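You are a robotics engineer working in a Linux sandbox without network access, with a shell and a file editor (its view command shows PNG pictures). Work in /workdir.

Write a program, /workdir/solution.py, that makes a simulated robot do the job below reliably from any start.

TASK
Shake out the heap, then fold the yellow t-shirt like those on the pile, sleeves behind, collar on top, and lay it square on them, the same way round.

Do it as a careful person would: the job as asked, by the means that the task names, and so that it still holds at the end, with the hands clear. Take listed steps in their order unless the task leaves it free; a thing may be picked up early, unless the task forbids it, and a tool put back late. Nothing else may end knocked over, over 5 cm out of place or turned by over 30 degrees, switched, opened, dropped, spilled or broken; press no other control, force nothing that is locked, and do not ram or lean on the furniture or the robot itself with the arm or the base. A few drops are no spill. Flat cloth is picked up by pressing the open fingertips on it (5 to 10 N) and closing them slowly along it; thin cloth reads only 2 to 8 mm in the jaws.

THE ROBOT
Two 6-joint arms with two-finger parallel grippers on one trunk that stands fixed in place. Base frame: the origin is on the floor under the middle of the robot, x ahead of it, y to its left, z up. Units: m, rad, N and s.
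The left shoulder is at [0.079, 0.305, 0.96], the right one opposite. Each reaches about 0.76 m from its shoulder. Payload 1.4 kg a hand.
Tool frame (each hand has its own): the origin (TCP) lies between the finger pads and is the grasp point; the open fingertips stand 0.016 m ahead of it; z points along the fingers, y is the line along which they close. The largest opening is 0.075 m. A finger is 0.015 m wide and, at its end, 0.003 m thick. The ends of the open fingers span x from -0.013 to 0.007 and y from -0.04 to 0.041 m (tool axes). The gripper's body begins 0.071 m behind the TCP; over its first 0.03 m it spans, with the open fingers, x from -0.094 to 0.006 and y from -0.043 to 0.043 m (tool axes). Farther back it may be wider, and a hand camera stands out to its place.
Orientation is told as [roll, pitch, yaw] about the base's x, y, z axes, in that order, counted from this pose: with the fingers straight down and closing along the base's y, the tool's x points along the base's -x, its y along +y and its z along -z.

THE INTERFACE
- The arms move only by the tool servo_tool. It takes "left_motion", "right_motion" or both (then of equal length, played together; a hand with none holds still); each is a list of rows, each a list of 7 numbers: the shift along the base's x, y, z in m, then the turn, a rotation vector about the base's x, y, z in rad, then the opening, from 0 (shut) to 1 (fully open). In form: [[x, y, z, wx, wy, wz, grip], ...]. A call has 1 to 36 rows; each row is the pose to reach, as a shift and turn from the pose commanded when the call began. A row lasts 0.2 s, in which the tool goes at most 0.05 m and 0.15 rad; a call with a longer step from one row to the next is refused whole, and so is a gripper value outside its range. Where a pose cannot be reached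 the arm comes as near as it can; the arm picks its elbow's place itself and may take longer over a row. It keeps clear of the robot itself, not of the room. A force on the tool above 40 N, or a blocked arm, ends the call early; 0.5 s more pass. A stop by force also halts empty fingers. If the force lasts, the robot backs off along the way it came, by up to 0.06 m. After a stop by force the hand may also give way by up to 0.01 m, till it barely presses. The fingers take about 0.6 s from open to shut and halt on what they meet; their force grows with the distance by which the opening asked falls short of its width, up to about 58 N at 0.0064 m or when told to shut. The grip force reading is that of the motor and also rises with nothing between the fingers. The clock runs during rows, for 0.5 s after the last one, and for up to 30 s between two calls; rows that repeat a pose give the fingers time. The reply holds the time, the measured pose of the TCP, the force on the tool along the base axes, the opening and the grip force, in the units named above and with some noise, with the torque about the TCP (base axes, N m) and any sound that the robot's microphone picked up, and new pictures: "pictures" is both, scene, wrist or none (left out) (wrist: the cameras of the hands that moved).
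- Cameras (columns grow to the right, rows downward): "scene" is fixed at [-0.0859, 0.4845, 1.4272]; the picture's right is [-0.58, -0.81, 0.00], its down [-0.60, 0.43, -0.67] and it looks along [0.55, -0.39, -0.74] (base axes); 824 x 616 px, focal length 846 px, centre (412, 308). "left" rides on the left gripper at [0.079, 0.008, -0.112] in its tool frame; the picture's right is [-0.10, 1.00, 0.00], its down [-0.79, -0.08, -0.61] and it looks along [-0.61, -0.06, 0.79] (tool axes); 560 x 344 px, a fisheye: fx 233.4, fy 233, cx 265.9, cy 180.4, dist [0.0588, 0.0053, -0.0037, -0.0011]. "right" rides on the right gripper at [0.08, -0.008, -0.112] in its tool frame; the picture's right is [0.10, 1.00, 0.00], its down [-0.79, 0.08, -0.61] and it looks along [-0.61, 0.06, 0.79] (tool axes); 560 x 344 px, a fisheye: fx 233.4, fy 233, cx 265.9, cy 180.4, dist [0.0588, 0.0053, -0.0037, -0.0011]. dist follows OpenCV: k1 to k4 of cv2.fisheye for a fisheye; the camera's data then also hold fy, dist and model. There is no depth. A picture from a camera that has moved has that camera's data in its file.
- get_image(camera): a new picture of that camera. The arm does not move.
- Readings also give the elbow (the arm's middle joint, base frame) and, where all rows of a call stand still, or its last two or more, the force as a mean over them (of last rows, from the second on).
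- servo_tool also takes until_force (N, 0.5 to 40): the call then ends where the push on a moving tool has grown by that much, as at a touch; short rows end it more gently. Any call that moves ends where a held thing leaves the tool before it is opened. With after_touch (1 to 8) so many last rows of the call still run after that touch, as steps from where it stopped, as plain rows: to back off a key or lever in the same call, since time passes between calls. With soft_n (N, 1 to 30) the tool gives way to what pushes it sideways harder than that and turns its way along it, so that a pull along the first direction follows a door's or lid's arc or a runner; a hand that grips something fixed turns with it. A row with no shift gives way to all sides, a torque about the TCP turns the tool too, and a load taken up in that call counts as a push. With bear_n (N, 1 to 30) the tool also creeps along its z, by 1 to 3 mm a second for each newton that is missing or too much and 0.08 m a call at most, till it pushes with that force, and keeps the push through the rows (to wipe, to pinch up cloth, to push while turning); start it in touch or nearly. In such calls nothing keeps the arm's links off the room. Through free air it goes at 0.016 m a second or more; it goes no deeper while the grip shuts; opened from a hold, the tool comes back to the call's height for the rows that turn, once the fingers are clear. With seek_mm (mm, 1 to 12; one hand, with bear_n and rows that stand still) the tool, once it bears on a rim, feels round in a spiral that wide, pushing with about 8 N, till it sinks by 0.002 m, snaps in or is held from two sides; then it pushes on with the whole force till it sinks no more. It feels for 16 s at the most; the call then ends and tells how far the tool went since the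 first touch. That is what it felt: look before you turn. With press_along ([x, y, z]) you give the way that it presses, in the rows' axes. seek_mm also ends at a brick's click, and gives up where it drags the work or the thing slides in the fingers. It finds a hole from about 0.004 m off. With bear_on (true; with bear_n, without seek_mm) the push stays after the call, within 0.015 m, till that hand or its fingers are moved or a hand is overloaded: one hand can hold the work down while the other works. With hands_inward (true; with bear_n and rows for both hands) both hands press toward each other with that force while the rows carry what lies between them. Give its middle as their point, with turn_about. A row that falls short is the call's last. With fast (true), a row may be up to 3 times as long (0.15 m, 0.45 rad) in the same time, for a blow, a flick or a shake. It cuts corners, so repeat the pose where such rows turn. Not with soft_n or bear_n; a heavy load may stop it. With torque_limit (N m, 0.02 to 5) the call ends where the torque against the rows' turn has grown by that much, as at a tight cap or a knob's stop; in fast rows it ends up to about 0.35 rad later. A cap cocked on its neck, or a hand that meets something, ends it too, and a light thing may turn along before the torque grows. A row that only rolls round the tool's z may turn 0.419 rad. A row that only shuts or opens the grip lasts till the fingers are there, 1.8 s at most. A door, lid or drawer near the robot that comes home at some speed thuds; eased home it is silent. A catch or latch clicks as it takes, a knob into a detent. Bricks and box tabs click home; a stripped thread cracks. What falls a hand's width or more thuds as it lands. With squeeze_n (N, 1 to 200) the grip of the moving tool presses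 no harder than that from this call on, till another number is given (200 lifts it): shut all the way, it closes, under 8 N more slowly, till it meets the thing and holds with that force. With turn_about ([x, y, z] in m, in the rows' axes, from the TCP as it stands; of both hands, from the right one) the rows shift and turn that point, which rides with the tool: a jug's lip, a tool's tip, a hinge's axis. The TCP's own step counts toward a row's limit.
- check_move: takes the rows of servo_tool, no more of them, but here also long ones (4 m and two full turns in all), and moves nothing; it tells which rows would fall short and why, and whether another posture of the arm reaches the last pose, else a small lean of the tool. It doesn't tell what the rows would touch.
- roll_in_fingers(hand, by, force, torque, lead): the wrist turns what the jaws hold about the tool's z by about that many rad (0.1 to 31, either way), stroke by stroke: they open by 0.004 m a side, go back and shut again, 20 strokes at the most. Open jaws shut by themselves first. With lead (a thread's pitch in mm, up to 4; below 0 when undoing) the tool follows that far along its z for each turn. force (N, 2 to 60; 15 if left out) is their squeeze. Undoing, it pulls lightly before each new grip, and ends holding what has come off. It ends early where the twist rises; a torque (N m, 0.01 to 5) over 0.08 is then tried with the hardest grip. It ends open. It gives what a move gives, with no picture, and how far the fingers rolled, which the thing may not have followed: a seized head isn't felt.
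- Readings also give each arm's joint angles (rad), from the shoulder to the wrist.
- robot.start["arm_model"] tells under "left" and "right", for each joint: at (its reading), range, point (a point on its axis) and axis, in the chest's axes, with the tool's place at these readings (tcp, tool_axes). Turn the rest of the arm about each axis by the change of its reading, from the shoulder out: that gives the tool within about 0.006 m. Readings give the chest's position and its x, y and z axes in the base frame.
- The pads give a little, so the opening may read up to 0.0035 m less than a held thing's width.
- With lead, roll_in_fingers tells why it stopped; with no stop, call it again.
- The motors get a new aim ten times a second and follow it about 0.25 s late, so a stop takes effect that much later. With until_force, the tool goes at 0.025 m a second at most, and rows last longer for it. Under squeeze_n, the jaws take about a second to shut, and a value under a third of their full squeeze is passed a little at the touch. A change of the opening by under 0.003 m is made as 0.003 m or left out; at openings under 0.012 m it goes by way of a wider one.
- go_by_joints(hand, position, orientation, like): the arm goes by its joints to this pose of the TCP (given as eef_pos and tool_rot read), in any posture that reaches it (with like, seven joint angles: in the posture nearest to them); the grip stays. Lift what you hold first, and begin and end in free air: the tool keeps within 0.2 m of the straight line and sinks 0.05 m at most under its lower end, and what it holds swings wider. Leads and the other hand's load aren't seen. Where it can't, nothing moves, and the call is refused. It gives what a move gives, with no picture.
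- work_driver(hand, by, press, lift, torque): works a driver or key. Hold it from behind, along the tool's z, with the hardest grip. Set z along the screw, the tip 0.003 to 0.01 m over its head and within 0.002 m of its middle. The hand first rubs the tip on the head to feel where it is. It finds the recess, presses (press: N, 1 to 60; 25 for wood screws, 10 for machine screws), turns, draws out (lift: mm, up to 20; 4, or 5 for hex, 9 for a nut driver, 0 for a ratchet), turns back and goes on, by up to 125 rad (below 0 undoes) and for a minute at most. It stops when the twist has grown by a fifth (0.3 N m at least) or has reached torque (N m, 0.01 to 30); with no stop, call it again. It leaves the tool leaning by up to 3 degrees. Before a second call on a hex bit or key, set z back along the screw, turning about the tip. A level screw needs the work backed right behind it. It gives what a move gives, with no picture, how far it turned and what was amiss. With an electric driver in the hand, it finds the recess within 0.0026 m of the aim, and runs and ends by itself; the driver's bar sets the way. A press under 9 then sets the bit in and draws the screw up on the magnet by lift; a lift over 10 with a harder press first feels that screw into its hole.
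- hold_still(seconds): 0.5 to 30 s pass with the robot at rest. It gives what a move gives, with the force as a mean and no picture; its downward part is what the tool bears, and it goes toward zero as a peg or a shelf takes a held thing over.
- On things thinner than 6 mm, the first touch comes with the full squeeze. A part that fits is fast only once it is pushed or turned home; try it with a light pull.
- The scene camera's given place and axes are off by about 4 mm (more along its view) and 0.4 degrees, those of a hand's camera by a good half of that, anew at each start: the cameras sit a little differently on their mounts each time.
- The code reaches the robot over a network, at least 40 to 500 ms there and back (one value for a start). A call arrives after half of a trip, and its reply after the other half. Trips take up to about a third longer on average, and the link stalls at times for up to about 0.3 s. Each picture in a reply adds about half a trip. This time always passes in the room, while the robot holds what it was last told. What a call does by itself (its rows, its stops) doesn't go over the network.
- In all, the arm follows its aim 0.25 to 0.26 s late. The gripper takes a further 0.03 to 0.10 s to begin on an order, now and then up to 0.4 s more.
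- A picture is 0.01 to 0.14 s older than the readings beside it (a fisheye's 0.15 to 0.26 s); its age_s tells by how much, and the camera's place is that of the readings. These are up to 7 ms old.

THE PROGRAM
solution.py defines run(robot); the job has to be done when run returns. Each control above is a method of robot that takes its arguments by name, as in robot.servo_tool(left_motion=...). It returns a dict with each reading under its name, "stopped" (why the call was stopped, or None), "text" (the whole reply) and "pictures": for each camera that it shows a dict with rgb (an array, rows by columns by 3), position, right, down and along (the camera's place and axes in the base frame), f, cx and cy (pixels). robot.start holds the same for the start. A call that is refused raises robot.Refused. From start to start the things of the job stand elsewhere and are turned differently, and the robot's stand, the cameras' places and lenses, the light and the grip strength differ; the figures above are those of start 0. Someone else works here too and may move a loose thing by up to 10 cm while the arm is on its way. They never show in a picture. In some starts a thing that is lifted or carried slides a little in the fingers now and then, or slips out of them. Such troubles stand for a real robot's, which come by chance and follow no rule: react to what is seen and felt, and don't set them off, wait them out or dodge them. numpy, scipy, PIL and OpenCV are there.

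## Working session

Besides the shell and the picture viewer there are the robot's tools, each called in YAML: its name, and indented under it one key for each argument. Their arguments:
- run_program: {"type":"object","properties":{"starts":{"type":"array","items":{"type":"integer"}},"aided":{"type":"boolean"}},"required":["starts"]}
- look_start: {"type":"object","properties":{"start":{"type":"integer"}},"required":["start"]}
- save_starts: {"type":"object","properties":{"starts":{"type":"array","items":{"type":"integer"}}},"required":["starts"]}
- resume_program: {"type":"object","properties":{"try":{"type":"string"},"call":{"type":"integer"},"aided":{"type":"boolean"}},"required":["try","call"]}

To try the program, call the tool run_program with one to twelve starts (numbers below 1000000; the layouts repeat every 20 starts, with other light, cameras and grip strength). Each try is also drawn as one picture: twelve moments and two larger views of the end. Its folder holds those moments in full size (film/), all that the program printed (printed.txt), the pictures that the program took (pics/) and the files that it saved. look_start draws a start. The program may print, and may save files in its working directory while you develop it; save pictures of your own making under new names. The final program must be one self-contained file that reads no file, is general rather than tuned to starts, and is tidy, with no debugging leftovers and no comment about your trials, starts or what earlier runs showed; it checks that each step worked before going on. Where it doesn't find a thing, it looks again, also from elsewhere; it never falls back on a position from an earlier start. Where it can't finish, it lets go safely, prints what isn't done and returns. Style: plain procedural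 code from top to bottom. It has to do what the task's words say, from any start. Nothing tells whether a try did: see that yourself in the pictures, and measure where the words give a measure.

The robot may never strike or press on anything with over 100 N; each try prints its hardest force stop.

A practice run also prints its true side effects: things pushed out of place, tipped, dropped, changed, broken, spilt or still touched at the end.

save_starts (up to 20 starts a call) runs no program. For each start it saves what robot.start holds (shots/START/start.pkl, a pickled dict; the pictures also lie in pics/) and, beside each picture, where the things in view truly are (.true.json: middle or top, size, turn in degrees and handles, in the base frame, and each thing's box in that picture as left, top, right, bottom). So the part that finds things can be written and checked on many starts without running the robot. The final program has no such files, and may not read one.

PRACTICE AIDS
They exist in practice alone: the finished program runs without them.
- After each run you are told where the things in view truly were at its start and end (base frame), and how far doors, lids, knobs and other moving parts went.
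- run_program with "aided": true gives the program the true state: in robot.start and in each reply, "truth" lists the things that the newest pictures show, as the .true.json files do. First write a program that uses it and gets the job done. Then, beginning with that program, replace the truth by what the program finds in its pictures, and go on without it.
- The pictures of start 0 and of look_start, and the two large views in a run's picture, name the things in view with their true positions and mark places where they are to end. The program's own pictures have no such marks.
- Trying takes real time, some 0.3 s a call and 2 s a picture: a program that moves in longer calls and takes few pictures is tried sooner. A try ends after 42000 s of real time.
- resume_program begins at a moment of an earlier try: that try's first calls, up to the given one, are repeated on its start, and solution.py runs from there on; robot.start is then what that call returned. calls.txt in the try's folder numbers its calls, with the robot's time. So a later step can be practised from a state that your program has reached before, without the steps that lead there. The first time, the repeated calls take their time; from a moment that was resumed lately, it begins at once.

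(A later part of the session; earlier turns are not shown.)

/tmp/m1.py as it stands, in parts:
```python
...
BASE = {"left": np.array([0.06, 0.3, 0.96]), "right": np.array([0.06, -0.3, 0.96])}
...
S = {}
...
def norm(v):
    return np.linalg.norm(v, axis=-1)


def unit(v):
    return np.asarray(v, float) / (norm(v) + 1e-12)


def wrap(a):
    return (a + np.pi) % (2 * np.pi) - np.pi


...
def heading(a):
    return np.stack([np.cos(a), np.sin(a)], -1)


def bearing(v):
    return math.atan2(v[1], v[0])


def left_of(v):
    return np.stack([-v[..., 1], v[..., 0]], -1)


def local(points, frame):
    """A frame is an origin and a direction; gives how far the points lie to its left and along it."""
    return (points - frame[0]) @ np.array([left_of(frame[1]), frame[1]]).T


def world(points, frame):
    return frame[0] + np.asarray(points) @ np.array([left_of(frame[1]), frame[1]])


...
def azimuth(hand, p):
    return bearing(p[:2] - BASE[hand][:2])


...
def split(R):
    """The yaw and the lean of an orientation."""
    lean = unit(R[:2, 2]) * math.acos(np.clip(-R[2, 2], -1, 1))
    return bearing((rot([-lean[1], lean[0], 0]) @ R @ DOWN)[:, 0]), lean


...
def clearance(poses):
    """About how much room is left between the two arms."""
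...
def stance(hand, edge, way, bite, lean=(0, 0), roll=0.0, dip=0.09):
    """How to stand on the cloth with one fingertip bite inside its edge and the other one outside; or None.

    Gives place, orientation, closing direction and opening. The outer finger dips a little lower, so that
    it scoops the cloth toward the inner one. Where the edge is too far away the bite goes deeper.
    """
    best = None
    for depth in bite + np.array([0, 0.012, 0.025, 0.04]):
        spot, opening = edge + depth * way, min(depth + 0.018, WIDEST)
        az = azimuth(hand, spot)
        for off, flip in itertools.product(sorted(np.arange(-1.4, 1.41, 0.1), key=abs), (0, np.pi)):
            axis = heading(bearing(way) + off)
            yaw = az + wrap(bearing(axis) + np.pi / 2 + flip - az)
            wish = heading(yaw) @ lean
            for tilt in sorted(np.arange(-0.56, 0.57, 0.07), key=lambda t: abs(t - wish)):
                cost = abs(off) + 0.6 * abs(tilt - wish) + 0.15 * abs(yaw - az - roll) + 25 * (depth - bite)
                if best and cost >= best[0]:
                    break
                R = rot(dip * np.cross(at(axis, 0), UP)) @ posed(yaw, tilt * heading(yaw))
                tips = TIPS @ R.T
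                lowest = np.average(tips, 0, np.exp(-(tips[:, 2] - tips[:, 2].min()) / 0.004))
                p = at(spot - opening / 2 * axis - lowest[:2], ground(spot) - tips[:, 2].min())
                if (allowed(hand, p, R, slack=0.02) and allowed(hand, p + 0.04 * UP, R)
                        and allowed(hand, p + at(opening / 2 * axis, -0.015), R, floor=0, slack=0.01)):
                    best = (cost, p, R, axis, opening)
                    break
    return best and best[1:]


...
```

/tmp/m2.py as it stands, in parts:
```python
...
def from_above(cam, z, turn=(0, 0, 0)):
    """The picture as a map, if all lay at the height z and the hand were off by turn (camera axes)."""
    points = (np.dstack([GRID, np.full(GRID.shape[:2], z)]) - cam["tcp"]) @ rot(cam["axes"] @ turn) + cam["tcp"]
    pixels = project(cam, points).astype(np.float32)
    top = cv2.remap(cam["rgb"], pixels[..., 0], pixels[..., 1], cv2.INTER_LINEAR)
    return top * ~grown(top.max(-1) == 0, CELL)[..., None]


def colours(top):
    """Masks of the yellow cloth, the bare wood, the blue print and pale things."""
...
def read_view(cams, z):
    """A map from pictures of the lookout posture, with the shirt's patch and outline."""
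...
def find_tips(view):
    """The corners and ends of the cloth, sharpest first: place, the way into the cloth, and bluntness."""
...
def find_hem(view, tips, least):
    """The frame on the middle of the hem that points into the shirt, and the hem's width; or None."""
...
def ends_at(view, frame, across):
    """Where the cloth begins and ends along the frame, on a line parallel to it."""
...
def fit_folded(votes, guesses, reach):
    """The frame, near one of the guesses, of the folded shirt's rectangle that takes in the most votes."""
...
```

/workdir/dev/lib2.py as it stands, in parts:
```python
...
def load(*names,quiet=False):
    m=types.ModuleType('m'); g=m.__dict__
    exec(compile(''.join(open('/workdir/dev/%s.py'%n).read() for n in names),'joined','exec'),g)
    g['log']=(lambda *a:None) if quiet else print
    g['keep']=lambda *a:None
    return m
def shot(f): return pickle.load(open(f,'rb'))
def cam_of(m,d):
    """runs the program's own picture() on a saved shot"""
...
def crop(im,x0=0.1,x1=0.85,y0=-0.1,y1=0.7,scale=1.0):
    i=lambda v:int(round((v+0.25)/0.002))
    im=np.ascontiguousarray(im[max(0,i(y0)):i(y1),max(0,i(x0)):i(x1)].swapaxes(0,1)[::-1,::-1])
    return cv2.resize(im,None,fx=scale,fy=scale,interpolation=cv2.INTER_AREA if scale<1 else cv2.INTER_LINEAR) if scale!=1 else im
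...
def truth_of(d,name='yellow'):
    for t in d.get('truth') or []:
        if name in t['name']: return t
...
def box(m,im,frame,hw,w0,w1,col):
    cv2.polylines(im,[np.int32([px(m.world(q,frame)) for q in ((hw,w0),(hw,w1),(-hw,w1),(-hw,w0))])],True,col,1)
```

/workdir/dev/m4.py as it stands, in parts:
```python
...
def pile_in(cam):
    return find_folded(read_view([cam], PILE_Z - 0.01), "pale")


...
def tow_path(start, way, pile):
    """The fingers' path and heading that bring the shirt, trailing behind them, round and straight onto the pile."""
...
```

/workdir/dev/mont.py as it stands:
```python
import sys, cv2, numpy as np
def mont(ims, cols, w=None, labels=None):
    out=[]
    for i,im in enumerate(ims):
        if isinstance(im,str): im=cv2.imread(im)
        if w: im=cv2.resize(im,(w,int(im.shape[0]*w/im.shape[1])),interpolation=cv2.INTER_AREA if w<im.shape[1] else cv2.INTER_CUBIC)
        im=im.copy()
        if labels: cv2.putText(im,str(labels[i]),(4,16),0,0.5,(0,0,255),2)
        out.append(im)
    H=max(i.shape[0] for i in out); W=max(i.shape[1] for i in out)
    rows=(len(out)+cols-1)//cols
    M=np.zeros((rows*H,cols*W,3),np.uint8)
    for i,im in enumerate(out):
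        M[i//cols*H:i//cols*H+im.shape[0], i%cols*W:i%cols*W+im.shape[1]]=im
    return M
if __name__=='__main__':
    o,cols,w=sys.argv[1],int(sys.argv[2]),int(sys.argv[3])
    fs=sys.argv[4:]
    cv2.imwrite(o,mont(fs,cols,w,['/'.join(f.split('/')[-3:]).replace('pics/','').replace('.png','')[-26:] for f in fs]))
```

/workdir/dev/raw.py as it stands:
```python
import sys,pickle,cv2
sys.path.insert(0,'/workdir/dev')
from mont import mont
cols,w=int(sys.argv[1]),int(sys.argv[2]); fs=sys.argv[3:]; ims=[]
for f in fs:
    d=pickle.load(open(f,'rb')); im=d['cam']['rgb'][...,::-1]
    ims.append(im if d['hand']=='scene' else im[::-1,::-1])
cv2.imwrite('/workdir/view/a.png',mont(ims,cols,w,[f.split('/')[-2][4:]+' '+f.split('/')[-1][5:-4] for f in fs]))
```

View /workdir/view/a.png

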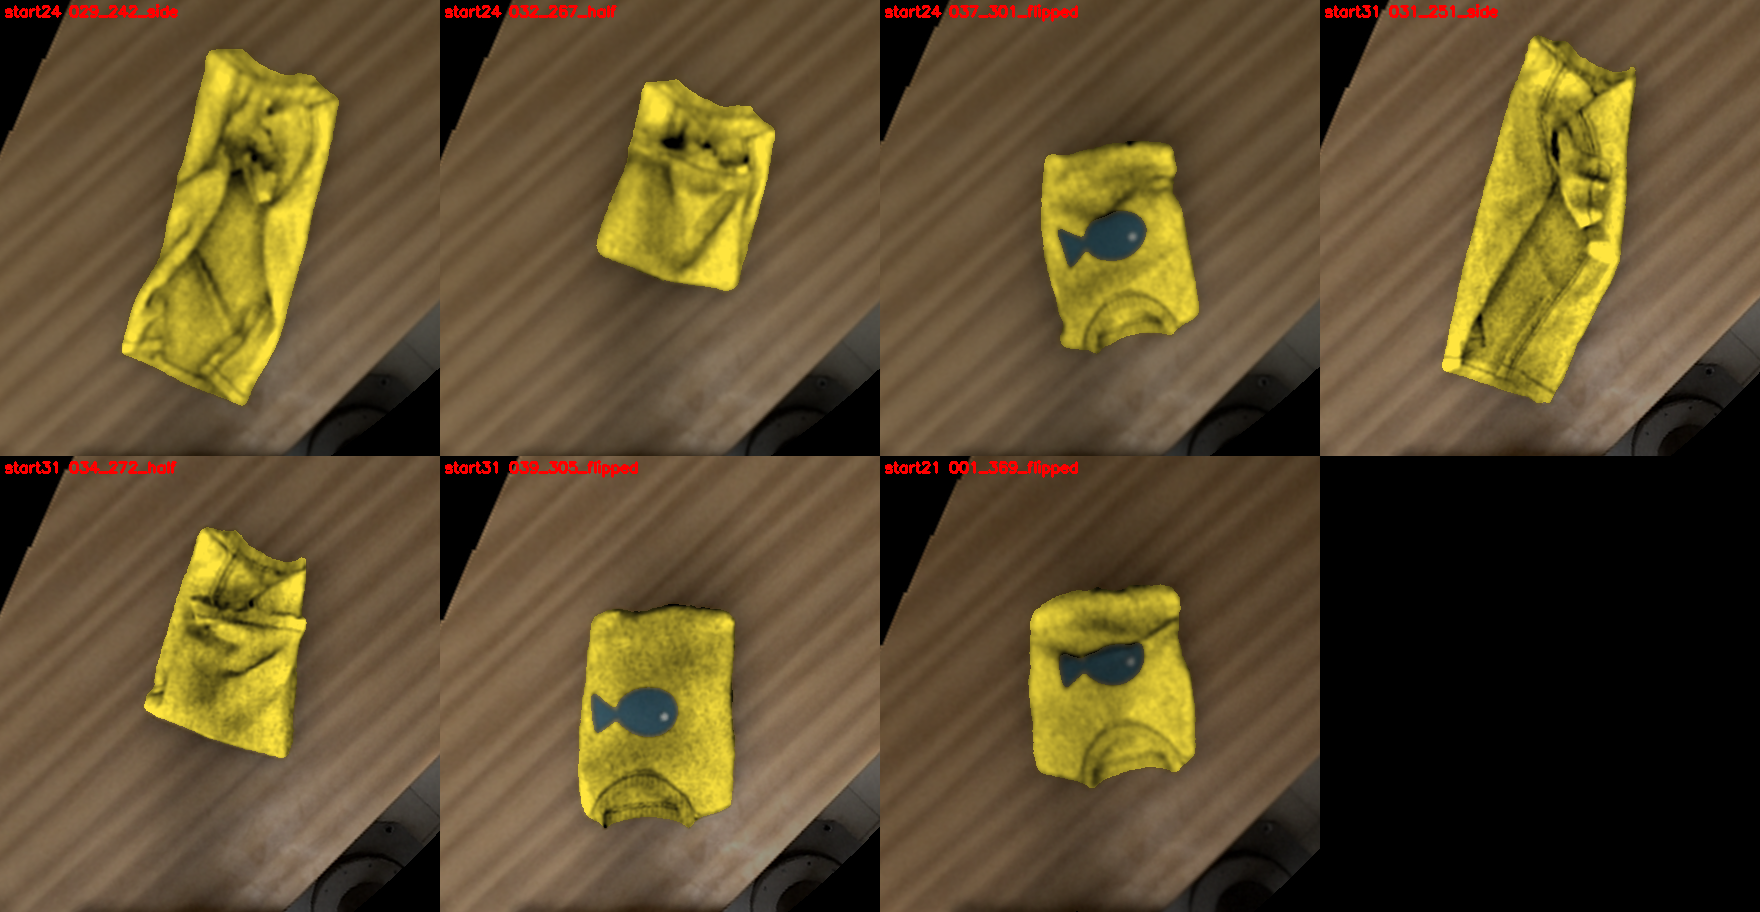

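```bash
cd /workdir; ls runs/022_start21/ | grep shot | tr '\n' ' '; cat dev/x_place.py; python3 dev/raw.py 4 480 $(ls runs/022_start21/shot_* | tail -12)
```

```text
shot_001_317_left_side.pkl shot_002_321_left_hover.pkl shot_003_321_right_hover.pkl shot_004_341_left_pile.pkl shot_005_345_left_pileclose.pkl shot_006_350_left_half.pkl shot_007_357_left_hover.pkl shot_008_371_scene_peeled.pkl shot_009_378_left_hanging.pkl shot_010_380_left_laying.pkl shot_011_383_left_laying.pkl shot_012_385_left_laid.pkl shot_013_387_left_released.pkl shot_014_390_left_final.pkl 

def run(robot):
    S.update(robot=robot, reply=robot.start, grip={h: 0.1 for h in HANDS}, pile=None, limit=1e9,
             weight=np.array([[21398., 3522., -13123.], [3522., 29907., -2011.], [-13123., -2011., 14535.]]), evidence=np.array([-533.5, 1200., 508.7]))
    S["origin"] = {h: measured(h) for h in HANDS}
    frame = (np.array([0.27307784, 0.31245275]), np.array([0.95052768, -0.31063989]))
    try:
        view = read_view([picture("left", "side")], TABLE_Z + 0.004)
        view, frame, size = fold_in_half(view, frame)
        turn_face_up(view, frame)
        log("GAPS", stack(size))
    except Exception:
        import traceback
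        log(traceback.format_exc())
```

View /workdir/view/a.png

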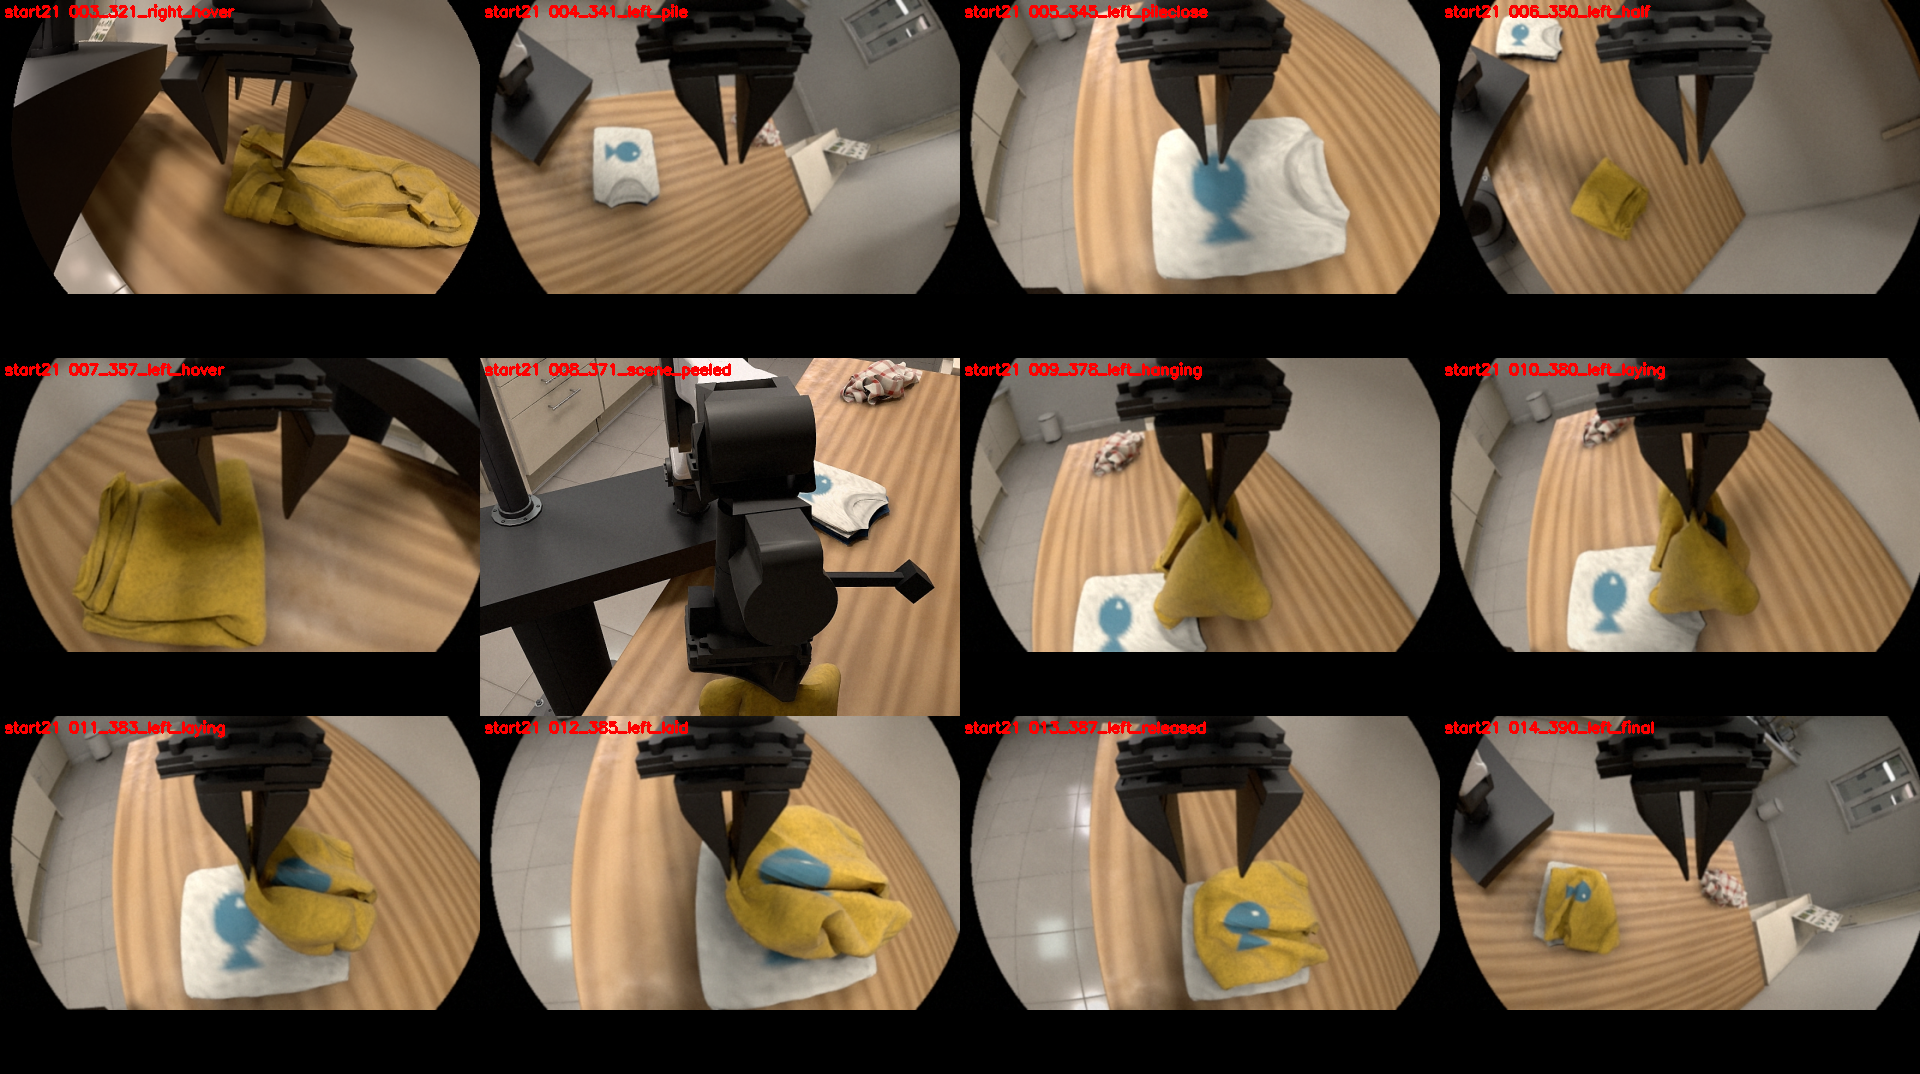

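```bash
cd /workdir; cp -r dev/m1.py dev/m2.py dev/m3.py dev/m4.py dev/old/ 2>/dev/null; ls dev/old; cat > /tmp/t1.py <<'E'
import sys; sys.path.insert(0,'/workdir/dev')
from lib2 import *
m=load('m1','m2','m3','m4',quiet=True); m.S['pile']=None
fs=sorted(glob.glob('runs/02[17]_*/shot_*after_pair.pkl')+glob.glob('runs/02[17]_*/shot_*after_change.pkl')+glob.glob('runs/019_*/shot_*after_pair.pkl'))
for f in fs:
    d=shot(f); v=m.read_view([cam_of(m,d)],0.748); tips=m.find_tips(v); hem=m.find_hem(v,tips,0.8)
    if not hem: continue
    fr,width=hem
    cs=[(m.world([u,m.ends_at(v,fr,u)[0]],fr),fr[1]) for u in (width/2-0.02,0.02-width/2)]
    t=truth_of(d); true=max(min(m.norm(np.array(k[:2])-c[0]) for c in cs) for k in t['own_corners'][:2]) if t else -1
    out=[]
    for lean in (0.15,0.35,0.55):
        g=dict(left=cs[0],right=cs[1])
        if m.unit(cs[0][0]-cs[1][0])[1]<0: g=dict(left=cs[1],right=cs[0])
        across=m.unit(g['left'][0]-g['right'][0])
        fd={h:m.stance(h,e+0.01*m.heading(m.azimuth(h,e)),w,0.025,-lean*s*across) for (h,(e,w)),s in zip(g.items(),(1,-1))}
        out.append('%.3f'%m.clearance({h:x[:2] for h,x in fd.items()}) if all(fd.values()) else 'no '+''.join(h[0] for h in fd if not fd[h]))
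    print(f.split('/')[1],f[-24:-4],cs[0][0],cs[1][0],'true %.2f'%true,'r %.3f'%m.norm(g['right'][0]-m.BASE['right'][:2]),out)
E
python3 /tmp/t1.py
```

```text
act.py
aid.py
cal0.pkl
cal1.pkl
cal12.pkl
cal15.pkl
cal17.pkl
cal3.pkl
cal7.pkl
cal9.pkl
e1.py
e10.py
e11.py
e2.py
e3.py
e4.py
e5.py
e6.py
e7.py
e8.py
e9.py
edges.py
edges2.py
edges3.py
edges4.py
m1.py
m2.py
m3.py
m4.py
m4_hang.py
v019
v021
v027
viewsearch.py
019_start0 _126_left_after_pair [0.31  0.429] [0.243 0.17 ] true 0.03 r 0.504 ['0.103', '0.141', '0.146']
019_start1 _203_left_after_pair [0.333 0.423] [0.271 0.154] true 0.02 r 0.500 ['0.110', '0.149', '0.174']
019_start10 _224_left_after_pair [0.365 0.443] [0.268 0.189] true 0.03 r 0.531 ['0.119', '0.146', '0.156']
019_start11 _098_left_after_pair [0.676 0.426] [0.438 0.473] true 0.02 r 0.952 ['no r', 'no r', 'no r']
019_start11 _227_left_after_pair [0.334 0.174] [ 0.532 -0.008] true 0.02 r 0.555 ['0.066', '0.077', '0.162']
019_start2 _134_left_after_pair [0.361 0.176] [0.531 0.017] true 0.03 r 0.568 ['0.032', '0.042', '0.060']
019_start3 _212_left_after_pair [0.362 0.469] [0.265 0.224] true 0.03 r 0.562 ['0.119', '0.130', '0.139']
019_start5 _200_left_after_pair [0.322 0.369] [0.286 0.094] true 0.02 r 0.454 ['0.105', '0.147', '0.200']
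019_start7 _128_left_after_pair [0.36  0.449] [0.282 0.199] true 0.03 r 0.546 ['0.110', '0.137', '0.162']
019_start8 _191_left_after_pair [0.331 0.362] [0.303 0.096] true 0.02 r 0.465 ['0.096', '0.138', '0.190']
019_start9 _208_left_after_pair [0.64  0.442] [0.377 0.387] true 0.05 r 0.757 ['no r', 'no r', 'no r']
021_start14 _213_left_after_pair [0.338 0.431] [0.25  0.165] true 0.02 r 0.502 ['0.115', '0.153', '0.154']
021_start15 _137_left_after_pair [0.345 0.435] [0.264 0.194] true 0.03 r 0.534 ['0.101', '0.128', '0.153']
021_start15 14_left_after_change [0.28 0.11] [ 0.502 -0.006] true 0.03 r 0.531 ['0.027', '0.027', '0.027']
021_start16 _129_left_after_pair [0.312 0.406] [0.263 0.137] true 0.02 r 0.482 ['0.101', '0.144', '0.174']
021_start16 02_left_after_change [0.306 0.167] [0.495 0.01 ] true 0.03 r 0.534 ['0.062', '0.081', '0.121']
021_start17 _145_left_after_pair [0.308 0.413] [0.243 0.146] true 0.03 r 0.482 ['0.105', '0.148', '0.156']
021_start21 _197_left_after_pair [0.276 0.403] [0.217 0.138] true 0.03 r 0.466 ['0.101', '0.133', '0.150']
021_start22 _120_left_after_pair [0.32  0.429] [0.259 0.166] true 0.03 r 0.507 ['0.102', '0.141', '0.158']
021_start22 92_left_after_change [0.294 0.123] [0.498 0.008] true 0.02 r 0.535 ['0.055', '0.063', '0.063']
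027_start24 _121_left_after_pair [0.304 0.437] [0.247 0.178] true 0.02 r 0.514 ['0.100', '0.138', '0.145']
027_start25 _149_left_after_pair [0.328 0.425] [0.277 0.146] true 0.02 r 0.496 ['0.113', '0.156', '0.181']
027_start25 36_left_after_change [0.279 0.136] [ 0.51  -0.001] true 0.02 r 0.540 ['0.080', '0.080', '0.080']
027_start26 _122_left_after_pair [0.322 0.394] [0.272 0.124] true 0.03 r 0.475 ['0.103', '0.146', '0.188']
027_start27 _270_left_after_pair [0.334 0.409] [0.27  0.158] true 0.03 r 0.504 ['0.093', '0.132', '0.171']
027_start28 _103_left_after_pair [0.31  0.144] [ 0.473 -0.001] true 0.04 r 0.510 ['0.049', '0.069', '0.095']
027_start28 _143_left_after_pair [0.306 0.092] [0.546 0.014] true 0.03 r 0.579 ['0.031', '0.047', '0.047']
027_start28 _176_left_after_pair [0.356 0.141] [ 0.54  -0.003] true 0.02 r 0.564 ['0.021', '0.031', '0.050']
027_start29 _131_left_after_pair [0.378 0.467] [0.284 0.196] true 0.02 r 0.545 ['0.133', '0.157', '0.160']
027_start29 07_left_after_change [0.275 0.129] [0.515 0.005] true 0.03 r 0.548 ['0.069', '0.069', '0.069']
027_start30 _115_left_after_pair [0.341 0.44 ] [0.254 0.184] true 0.02 r 0.522 ['0.111', '0.144', '0.150']
027_start30 86_left_after_change [0.281 0.124] [ 0.477 -0.02 ] true 0.02 r 0.502 ['0.075', '0.081', '0.081']
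027_start31 _130_left_after_pair [0.317 0.421] [0.257 0.148] true 0.03 r 0.489 ['0.109', '0.152', '0.165']
027_start32 _132_left_after_pair [0.309 0.389] [0.269 0.112] true 0.02 r 0.462 ['0.107', '0.150', '0.192']
027_start34 _261_left_after_pair [0.351 0.428] [0.277 0.165] true 0.02 r 0.513 ['0.107', '0.146', '0.173']
027_start37 _199_left_after_pair [0.37  0.456] [0.265 0.195] true 0.02 r 0.536 ['0.128', '0.143', '0.150']
027_start39 _116_left_after_pair [0.304 0.113] [0.543 0.054] true 0.06 r 0.599 ['no r', 'no r', 'no r']
027_start39 _209_left_after_pair [0.601 0.398] [0.351 0.361] true 0.11 r 0.722 ['no r', 'no r', 'no r']
```

```bash
cd /workdir; for d in runs/027_* runs/021_*; do echo -n "$d "; grep "folded white\|white" $d/log.txt | grep -v "PILE\|FINAL" | awk '{print $4,$5,$6,$7}' | sort | uniq -c | tr '\n' ';' | cut -c1-200; echo; done; grep -h "SNAP.*\(pinched\|towing\|released\)\|FOLDED pale\|PILE\|PINCH" runs/026_start21/log.txt | cut -c1-220
```

```text
runs/027_start24       6 [0.089, 0.601, 0.771] -22.0;

runs/027_start25 
runs/027_start26 
runs/027_start27 
runs/027_start28 
runs/027_start29 
runs/027_start30 
runs/027_start31       6 [0.095, 0.602, 0.771] -44.0;

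runs/027_start32 
runs/027_start34 
runs/027_start37 
runs/027_start39 
runs/021_start12 
runs/021_start13 
runs/021_start14 
runs/021_start15 
runs/021_start16 
runs/021_start17 
runs/021_start18 
runs/021_start19 
runs/021_start20 
runs/021_start21 
runs/021_start22 
runs/021_start23 
PINCH left (array([0.573, 0.255]), array([-0.995, -0.1  ])) (-1.4516011373026427, array([-0.042, -0.427])) r 0.499 opening 0.070
SNAP 3 pinched left [[0.435, 0.165, 0.75], [0.413, 0.31, 0.742], [0.405, 0.223, 0.746], [0.43, 0.162, 0.752]] [0.342, 0.22, 0.742] 0.27 0.787
SNAP 4 towing scene [[0.12, 0.776, 0.758], [0.19, 0.671, 0.743], [0.161, 0.728, 0.759], [0.122, 0.782, 0.76]] [0.221, 0.736, 0.742] 0.23 0.885
SNAP 5 towing left [[0.12, 0.776, 0.759], [0.19, 0.671, 0.743], [0.161, 0.728, 0.759], [0.122, 0.782, 0.76]] [0.221, 0.736, 0.742] 0.23 0.885
SNAP 6 towing left [[0.087, 0.758, 0.794], [0.17, 0.663, 0.774], [0.133, 0.714, 0.793], [0.089, 0.764, 0.794]] [0.175, 0.719, 0.753] 0.21 0.909
SNAP 7 towing scene [[0.087, 0.758, 0.794], [0.17, 0.663, 0.774], [0.133, 0.714, 0.793], [0.089, 0.764, 0.794]] [0.175, 0.719, 0.753] 0.22 0.909
SNAP 8 towing left [[0.039, 0.718, 0.793], [0.123, 0.626, 0.784], [0.085, 0.674, 0.792], [0.04, 0.725, 0.795]] [0.146, 0.688, 0.77] 0.22 0.935
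SNAP 9 towing scene [[0.039, 0.718, 0.793], [0.123, 0.626, 0.784], [0.085, 0.674, 0.792], [0.04, 0.725, 0.795]] [0.146, 0.688, 0.77] 0.22 0.935
SNAP 10 towing left [[0.038, 0.718, 0.793], [0.123, 0.624, 0.787], [0.084, 0.674, 0.791], [0.038, 0.724, 0.794]] [0.146, 0.688, 0.773] 0.24 0.91
SNAP 11 towing scene [[0.038, 0.718, 0.793], [0.123, 0.624, 0.787], [0.084, 0.674, 0.791], [0.038, 0.724, 0.794]] [0.146, 0.688, 0.773] 0.24 0.91
SNAP 12 towing left [[0.035, 0.717, 0.795], [0.121, 0.622, 0.79], [0.082, 0.672, 0.793], [0.036, 0.723, 0.797]] [0.143, 0.686, 0.78] 0.26 0.878
SNAP 13 towing scene [[0.035, 0.717, 0.795], [0.121, 0.622, 0.79], [0.082, 0.672, 0.793], [0.036, 0.723, 0.797]] [0.143, 0.686, 0.78] 0.26 0.878
SNAP 15 released left [[0.031, 0.714, 0.799], [0.115, 0.617, 0.789], [0.074, 0.667, 0.793], [0.03, 0.718, 0.801]] [0.131, 0.677, 0.783] 0.28 0.832
SNAP 16 released scene [[0.031, 0.714, 0.799], [0.115, 0.617, 0.789], [0.074, 0.667, 0.793], [0.03, 0.718, 0.801]] [0.131, 0.677, 0.783] 0.28 0.832
```

```bash
cd /workdir; grep -h "^PILE" runs/027_start24/log.txt runs/027_start31/log.txt runs/024_start21/log.txt runs/023_start21/log.txt| cut -c1-170; grep -h "^  t=" runs/026_start21/log.txt | sed -n 3,10p | cut -c1-100; cat > /tmp/t2.py <<'E'
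import sys; sys.path.insert(0,'/workdir/dev')
from lib2 import *
m=load('m1','m2','m3','m4',quiet=True); A=np.array
cases=[('24',A([0.509,0.253]),A([0.98,0.199]),(A([0.089,0.593]),m.heading(1.19)),A([0.325,0.214]),A([0.43,0.238]),A([0.105,0.645]),A([0.191,0.8]),A([0.114,0.728])),
('31',A([0.499,0.256]),A([1,-0.005]),(A([0.088,0.617]),m.heading(0.81)),A([0.29,0.274]),A([0.4125,0.228]),A([0.116,0.67]),A([0.281,0.757]),A([0.147,0.735])),
('26',A([0.527,0.25]),A([0.995,0.1]),(A([0.05,0.617]),m.heading(0.66)),A([0.342,0.22]),A([0.424,0.2375]),A([0.094,0.65]),A([0.221,0.736]),A([0.155,0.7235]))]
for n,s,way,pile,n0,h0,tip,n1,h1 in cases:
    path,ang,left=m.tow_path(s,way,pile); k=max(2,np.sum(left>0.15)); 
    obs=m.wrap(m.bearing(n1-tip)-m.bearing(n0-s)-(m.bearing(pile[1])-m.bearing(-way))); obh=m.wrap(m.bearing(h1-tip)-m.bearing(h0-s)-(m.bearing(pile[1])-m.bearing(-way)))
    out=[]
    for L in (0.08,0.1,0.12,0.14,0.16,0.18):
        tail=s-L*way
        for p in path[:k]: tail=p+L*m.unit(tail-p)
        out.append('%.2f:%.2f'%(L,m.wrap(m.bearing(tail-p)-m.bearing(pile[1]))))
    print(n,path[k-1],'neck %.2f hem %.2f'%(obs,obh),out,'len %.2f'%left[0])
E
python3 /tmp/t2.py
```

```text
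PILE (array([0.088, 0.59 ]), array([0.37 , 0.929])) close (array([0.083, 0.589]), array([0.37 , 0.929])) 0.5926188 true {'name': 'folded white t-shirt', 'centre': [0.089,
PILE (array([0.081, 0.612]), array([0.678, 0.735])) close (array([0.077, 0.619]), array([0.678, 0.735])) 0.6500476 true {'name': 'folded white t-shirt', 'centre': [0.095,
PILE (array([0.02 , 0.643]), array([0.869, 0.495])) close (array([0.018, 0.651]), array([0.869, 0.495])) 0.65775794 true {'name': 'folded white t-shirt', 'centre': [0.046
PILE (array([0.019, 0.644]), array([0.87 , 0.492])) close (array([0.019, 0.651]), array([0.87 , 0.492])) 0.65177435 true {'name': 'folded white t-shirt', 'centre': [0.046
  t=378.6 (13s) left to [0.545 0.249 0.755] y-1.5 [-0.1 -0.1] err [-0.003 -0.001  0.006] [-0.009  0.
  t=385.1 (175s) left to [0.51  0.246 0.755] y-1.5 [-0.1 -0.1] err [0.002 0.001 0.005] [-0.001 -0.01
  t=393.0 (191s) left to [0.116 0.719 0.867] y1.9 [0. 0.] err [-0.002  0.001 -0.002] [ 0.006 -0.005 
  t=394.2 (27s) left to [0.069 0.683 0.871] y2.1 [0. 0.] err [-0.001  0.     0.001] [ 0.007 -0.005 -
  t=395.5 (25s) left to [0.038 0.654 0.897] y2.1 [ 0. -0.] err [0.001 0.003 0.   ] [ 0.013 -0.005  0
  t=396.7 (19s) left to [0.006 0.635 0.924] y2.1 [-0.  0.] err [-0.    -0.001 -0.002] [-0.001 -0.   
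  t=397.9 (19s) left to [-0.016  0.623  0.897] y2.1 [0. 0.] err [ 0.002 -0.001  0.   ] [-0.005 -0.00
  t=399.1 (19s) left to [-0.035  0.612  0.864] y2.1 [0. 0.] err [-0.001 -0.     0.002] [-0.002 -0.00
24 [0.108 0.645] neck -0.13 hem 0.29 ['0.08:0.09', '0.10:-0.01', '0.12:-0.12', '0.14:-0.24', '0.16:-0.35', '0.18:-0.46'] len 1.19
31 [0.127 0.664] neck -0.24 hem -0.00 ['0.08:0.04', '0.10:-0.04', '0.12:-0.13', '0.14:-0.23', '0.16:-0.32', '0.18:-0.42'] len 1.11
26 [0.097 0.657] neck -0.13 hem 0.20 ['0.08:0.03', '0.10:-0.03', '0.12:-0.11', '0.14:-0.18', '0.16:-0.26', '0.18:-0.34'] len 1.12
```

```bash
cd /workdir; cat > /tmp/t3.py <<'E'
import sys; sys.path.insert(0,'/workdir/dev')
from lib2 import *
m=load('m1','m2','m3','m4',quiet=True); m.S['pile']=None; ims=[]
for f in sorted(glob.glob('runs/*/shot_*pileclose.pkl')):
    far=[g for g in sorted(glob.glob(f.rsplit('/',1)[0]+'/shot_*_pile.pkl')) if g<f][-1]
    d=shot(far); t=truth_of(d,'white') or d.get('pile')
    if not t: print(f,'no truth'); continue
    true=(np.array(t['centre'][:2]),m.heading(np.radians(t['yaw']+90)))
    pile=m.pile_in(cam_of(m,d)); d=shot(f); cam=cam_of(m,d)
    top=m.from_above(cam,m.PILE_Z-0.008); close=m.colours(top)
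    sc,fr=m.fit_folded((close['pale']|close['blue'])*1.0-close['wood'],[pile],0.04)
    print(f[5:17],'far',m.local(pile[0],true),'%.3f'%m.wrap(m.bearing(pile[1])-m.bearing(true[1])),'close',m.local(fr[0],true),'%.2f'%sc,t['centre'],t['yaw'],t.get('size'),'eps',d['eps'])
    im=top[...,::-1].copy(); box(m,im,true,0.0945,-0.1145,0.1145,(0,0,255)); box(m,im,fr,0.0945,-0.1145,0.1145,(0,255,0)); ims.append(crop(im,-0.15,0.27,0.42,0.84,2))
cv2.imwrite('view/a.png',mont(ims,4,None))
E
python3 /tmp/t3.py
```

```text
019_start10/ far [-0.022 -0.004] 0.036 close [-0.026 -0.012] 0.58 [0.048, 0.572, 0.771] -40.0 [0.189, 0.229, 0.021] eps [-0.01  -0.024 -0.04 ]
021_start17/ far [0.007 0.002] -0.034 close [0.009 0.008] 0.66 [0.049, 0.563, 0.771] -23.0 [0.189, 0.229, 0.021] eps [-0.015 -0.022  0.04 ]
021_start21/ far [ 0.032 -0.013] -0.006 close [ 0.038 -0.011] 0.66 [0.046, 0.622, 0.771] -60.0 [0.189, 0.229, 0.021] eps [-0.015  0.044  0.032]
022_start21/ far [ 0.03  -0.011] -0.006 close [ 0.038 -0.011] 0.65 [0.046, 0.622, 0.771] -60.0 [0.189, 0.229, 0.021] eps [-0.015  0.044  0.032]
023_start21/ far [ 0.032 -0.013] -0.006 close [ 0.04  -0.009] 0.65 [0.046, 0.622, 0.771] -60.0 [0.189, 0.229, 0.021] eps [-0.015  0.044  0.031]
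024_start21/ far [ 0.031 -0.012] -0.006 close [ 0.039 -0.01 ] 0.66 [0.046, 0.622, 0.771] -60.0 [0.189, 0.229, 0.021] eps [-0.015  0.044  0.032]
027_start24/ far [-0.003 -0.011] 0.004 close [ 0.001 -0.013] 0.59 [0.089, 0.601, 0.771] -22.0 [0.189, 0.229, 0.021] eps [ 0.014 -0.036  0.036]
027_start31/ far [ 0.017 -0.002] 0.023 close [ 0.025 -0.   ] 0.65 [0.095, 0.602, 0.771] -44.0 [0.189, 0.229, 0.021] eps [-0.027  0.009  0.043]
```

View /workdir/view/a.png

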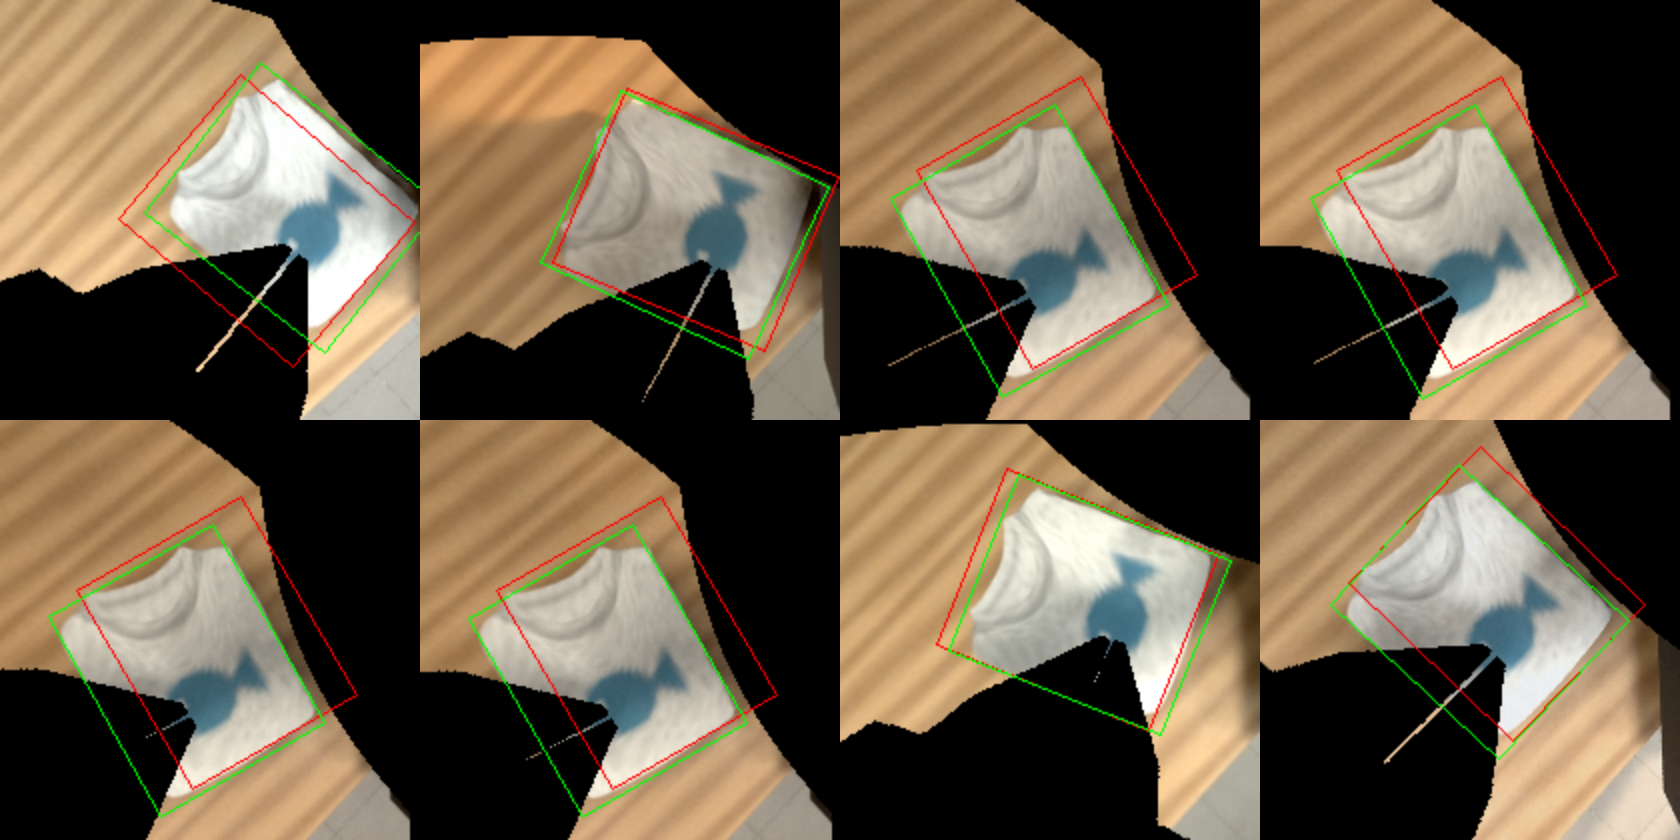

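```bash
cd /workdir; for s in 24 26 31 32 34 37; do echo == $s; grep "PINCH right\|shift right\|MOVE" runs/027_start$s/log.txt | grep -B1 -A1 "PINCH right" | sed 's/array//g; s/PINCH right//' | tr '\n' ' ' | sed 's/MOVE/\nMOVE/g' | cut -c1-190; echo; done
```

```text
== 24

MOVE pair  (([0.432, 0.07 ]), ([-0.233,  0.972])) (0.22580047764827213, ([0.184, 0.135])) r 0.525 opening 0.046 shift right [0.002 0.004] agree 0.99 
MOVE pair  (([0.26 , 0.242]), ([0.985, 0.172])) (1.7657298714757013, ([-0.003,  0.498])) r 0.577 opening 0.046 shift right [-0.004  0.028] agree 0.97 
MOVE hem  (([0.247, 0.178]), ([ 0.976, -0.216])) (1.3623293316808474, ([0.132, 0.186])) r 0.512 opening 0.040 shift right [-0.002  0.018] agree 0.98 -- 
MOVE half  (([0.235, 0.236]), ([ 0.957, -0.29 ])) (1.3953944840492103, ([0.164, 0.396])) r 0.560 opening 0.044 shift right [0.002 0.016] agree 0.98 
MOVE flip  (([0.378, 0.181]), ([ 0.957, -0.29 ])) (1.2987155847664498, ([0.222, 0.445])) r 0.575 opening 0.048 shift right [0.008 0.01 ] agree 0.99 

== 26

MOVE pair  (([0.432, 0.064]), ([-0.177,  0.984])) (0.1683636060615816, ([0.191, 0.124])) r 0.521 opening 0.046 shift right [0.008 0.01 ] agree 0.97 
MOVE pair  (([0.224, 0.202]), ([0.957, 0.292])) (-0.8654514315467817, ([-0.067,  0.218])) r 0.526 opening 0.046 shift right [-0.006  0.012] agree 0.98 
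MOVE hem  (([0.272, 0.124]), ([ 0.982, -0.191])) (1.3847152774177776, ([0.115, 0.121])) r 0.473 opening 0.040 shift right [-0.004  0.014] agree 0.97 -- 
MOVE half  (([0.25 , 0.272]), ([ 0.962, -0.272])) (1.321554015331886, ([0.23 , 0.518])) r 0.600 opening 0.044 shift right [-0.     0.034] agree 0.98 

== 31

MOVE pair  (([0.42 , 0.078]), ([0.578, 0.816])) (2.5259009192309283, ([0.052, 0.073])) r 0.526 opening 0.046 shift right [-0.006 -0.01 ] agree 0.97 
MOVE pair  (([0.238, 0.138]), ([0.861, 0.508])) (-0.9311279805261823, ([-0.011,  0.166])) r 0.476 opening 0.046 shift right [ 0.002 -0.006] agree 0.98 
MOVE hem  (([0.257, 0.148]), ([ 0.976, -0.219])) (1.356406657715353, ([0.118, 0.117])) r 0.487 opening 0.040 shift right [-0.    -0.008] agree 0.98 -- 
MOVE half  (([0.236, 0.248]), ([ 0.943, -0.332])) (1.351716814419984, ([0.182, 0.389])) r 0.571 opening 0.044 shift right [ 0.004 -0.004] agree 0.98 
MOVE flip  (([0.366, 0.192]), ([ 0.943, -0.332])) (1.2550379151372235, ([0.241, 0.435])) r 0.578 opening 0.048 shift right [-0.    -0.012] agree 0.98 

== 32

MOVE pair  (([0.45 , 0.078]), ([-0.077,  0.997])) (0.06076888910995437, ([0.343, 0.113])) r 0.544 opening 0.046 shift right [-0.014  0.006] agree 0.97 
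MOVE pair  (([0.236, 0.172]), ([0.937, 0.349])) (1.5367719361115644, ([0.098, 0.206])) r 0.513 opening 0.046 shift right [-0.012  0.032] agree 0.96 
MOVE hem  (([0.269, 0.112]), ([ 0.99 , -0.138])) (1.438759908756575, ([0.108, 0.127])) r 0.461 opening 0.040 shift right [-0.006  0.026] agree 0.98 -- 
MOVE half  (([0.258, 0.251]), ([ 0.97 , -0.244])) (1.3465992611131217, ([0.2  , 0.456])) r 0.583 opening 0.044 shift right [-0.004  0.04 ] agree 0.99 

== 34

MOVE hem  (([0.394, 0.106]), ([0.959, 0.284])) (1.8681189783379026, ([0.025, 0.227])) r 0.525 opening 0.040 shift right [0.004 0.008] agree 0.96 -- 
MOVE pair  (([0.418, 0.062]), ([-0.071,  0.997])) (0.064531958232303, ([0.134, 0.099])) r 0.510 opening 0.046 shift right [0.01  0.006] agree 0.98 
MOVE pair  (([ 0.5  , -0.038]), ([-0.392,  0.92 ])) (0.392954057323226, ([0.159, 0.164])) r 0.511 opening 0.046 shift right [0.01  0.008] agree 0.97 
MOVE hem  (([0.277, 0.165]), ([ 0.963, -0.268])) (1.3089991652406605, ([0.142, 0.179])) r 0.511 opening 0.040 shift right [-0.002  0.002] agree 0.97 -- 
MOVE half  (([0.25 , 0.268]), ([ 0.961, -0.275])) (1.3176991748598357, ([0.232, 0.517])) r 0.596 opening 0.044 shift right [0.004 0.014] agree 0.97 

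== 37

MOVE pair  (([0.414, 0.05 ]), ([0.273, 0.962])) (-0.27983605068447015, ([0.092, 0.067])) r 0.500 opening 0.046 shift right [0.006 0.02 ] agree 0.98 
MOVE pair  (([ 0.504, -0.044]), ([-0.614,  0.789])) (0.6522136328557453, ([0.111, 0.199])) r 0.510 opening 0.046 shift right [-0.002  0.024] agree 0.98 
MOVE pair  (([0.522, 0.024]), ([0.85 , 0.527])) (-1.392652693514022, ([0.006, 0.498])) r 0.571 opening 0.046 shift right [0.002 0.012] agree 0.98 
MOVE pair  (([0.302, 0.172]), ([0.918, 0.397])) (1.9922167609290025, ([-0.031,  0.292])) r 0.532 opening 0.046 shift right [-0.014  0.022] agree 0.98 
MOVE hem  (([0.265, 0.195]), ([ 0.928, -0.374])) (1.2006691832160103, ([0.186, 0.227])) r 0.534 opening 0.040 shift right [-0.01   0.024] agree 0.99 -- 
MOVE half  (([0.253, 0.239]), ([ 0.974, -0.226])) (1.3616620432605535, ([0.178, 0.39 ])) r 0.571 opening 0.044 shift right [-0.008  0.034] agree 0.99 
```

```bash
cd /workdir; grep -h "^FLAT" runs/027_*/log.txt | cut -c1-150; cat > /tmp/t4.py <<'E'
import sys; sys.path.insert(0,'/workdir/dev')
from lib2 import *
src=open('/workdir/dev/m1.py').read().replace('np.arange(-0.56, 0.57, 0.07)','np.arange(-0.84, 0.85, 0.07)').replace("cost = abs(off) + 0.6 * abs(tilt - wish)","cost = abs(off) + 0.6 * abs(tilt - wish) + 3 * max(abs(tilt) - 0.57, 0)").replace("if best and cost >= best[0]:\n                    break","if best and cost >= best[0]:\n                    continue")
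open('/workdir/dev/tmp1.py','w').write(src)
m=load('tmp1','m2',quiet=True); m.S['pile']=None; A=np.array
def st(h,fr,p,way,bite=0.022,lean=(0,0),off=(0,0)):
    e=m.world(p,fr)+off; s=m.stance(h,e,way,bite,lean)
    if not s: return '   none    '
    return '%.2f/%.2f/%2.0f'%(m.norm(m.split(s[1])[1]),abs(m.wrap(m.bearing(s[2])-m.bearing(way))),1000*(s[3]-0.018))
for H,a in (((0.258,0.31),-0.28),((0.262,0.305),-0.38),((0.27,0.3),-0.38),((0.275,0.30),-0.45),((0.265,0.315),-0.45)):
    fr=(A(H),m.heading(a)); L=m.left_of(fr[1])
    print(H,a,'edge %.3f'%m.world([-0.173,0.028],fr).sum(),'| Lsl',st('left',fr,[0.21,0.31],-L),'Rsl',st('left',fr,[-0.21,0.31],L),'Lc',st('left',fr,[0.16,0.028],-L),'Rc',st('left',fr,[-0.16,0.028],L))
    for o in (0,0.02,0.04):
        print('     off',o,'half',st('right',fr,[-0.07,0],fr[1],0.026,0.3*L,(0,o)),'flip',st('right',fr,[-0.07,0.145],fr[1],0.03,0.3*L,(0,o)))
E
python3 /tmp/t4.py
```

```text
FLAT? body 1.000 corner 0.82 length 0.406 sleeve 0.14 (array([0.262, 0.298]), array([ 0.962, -0.274]))
FLAT? body 1.000 corner 1.00 length 0.412 sleeve 0.24 (array([0.272, 0.323]), array([ 0.962, -0.272]))
FLAT? body 1.000 corner 1.00 length 0.403 sleeve 0.06 (array([0.264, 0.318]), array([ 0.956, -0.293]))
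FLAT? body 1.000 corner 1.00 length 0.421 sleeve 0.19 (array([0.269, 0.324]), array([ 0.949, -0.315]))
FLAT? body 1.000 corner 1.00 length 0.424 sleeve 0.41 (array([0.267, 0.309]), array([ 0.97 , -0.244]))
FLAT? body 1.000 corner 1.00 length 0.421 sleeve 0.28 (array([0.27 , 0.324]), array([ 0.966, -0.259]))
FLAT? body 1.000 corner 1.00 length 0.419 sleeve 0.35 (array([0.273, 0.311]), array([ 0.978, -0.209]))
(0.258, 0.31) -0.28 edge 0.373 | Lsl 0.50/0.00/22 Rsl 0.29/0.00/22 Lc 0.09/0.00/22 Rc 0.29/0.00/22
     off 0 half 0.43/0.00/26 flip 0.57/0.00/30
     off 0.02 half 0.50/0.00/26 flip 0.64/0.00/30
     off 0.04 half 0.57/0.10/26 flip 0.70/0.00/30
(0.262, 0.305) -0.38 edge 0.358 | Lsl 0.57/0.00/22 Rsl 0.23/0.00/22 Lc 0.09/0.00/22 Rc 0.29/0.00/22
     off 0 half 0.43/0.20/26 flip 0.50/0.00/30
     off 0.02 half 0.50/0.20/26 flip 0.57/0.00/30
     off 0.04 half 0.57/0.30/26 flip 0.57/0.10/30
(0.27, 0.3) -0.38 edge 0.361 | Lsl 0.57/0.00/22 Rsl 0.29/0.00/22 Lc 0.09/0.00/22 Rc 0.29/0.00/22
     off 0 half 0.43/0.10/26 flip 0.50/0.00/30
     off 0.02 half 0.50/0.10/26 flip 0.57/0.00/30
     off 0.04 half 0.57/0.10/26 flip 0.57/0.10/30
(0.275, 0.3) -0.45 edge 0.357 | Lsl 0.57/0.10/22 Rsl 0.29/0.00/22 Lc 0.09/0.00/22 Rc 0.29/0.00/22
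     off 0 half 0.43/0.10/26 flip 0.43/0.00/30
     off 0.02 half 0.50/0.10/26 flip 0.50/0.00/30
     off 0.04 half 0.57/0.10/26 flip 0.57/0.00/30
(0.265, 0.315) -0.45 edge 0.362 | Lsl 0.57/0.00/22 Rsl 0.23/0.00/22 Lc 0.09/0.00/22 Rc 0.29/0.00/22
     off 0 half 0.43/0.20/38 flip 0.50/0.00/30
     off 0.02 half 0.50/0.20/38 flip 0.57/0.00/30
     off 0.04 half 0.57/0.30/38 flip 0.57/0.10/30
```

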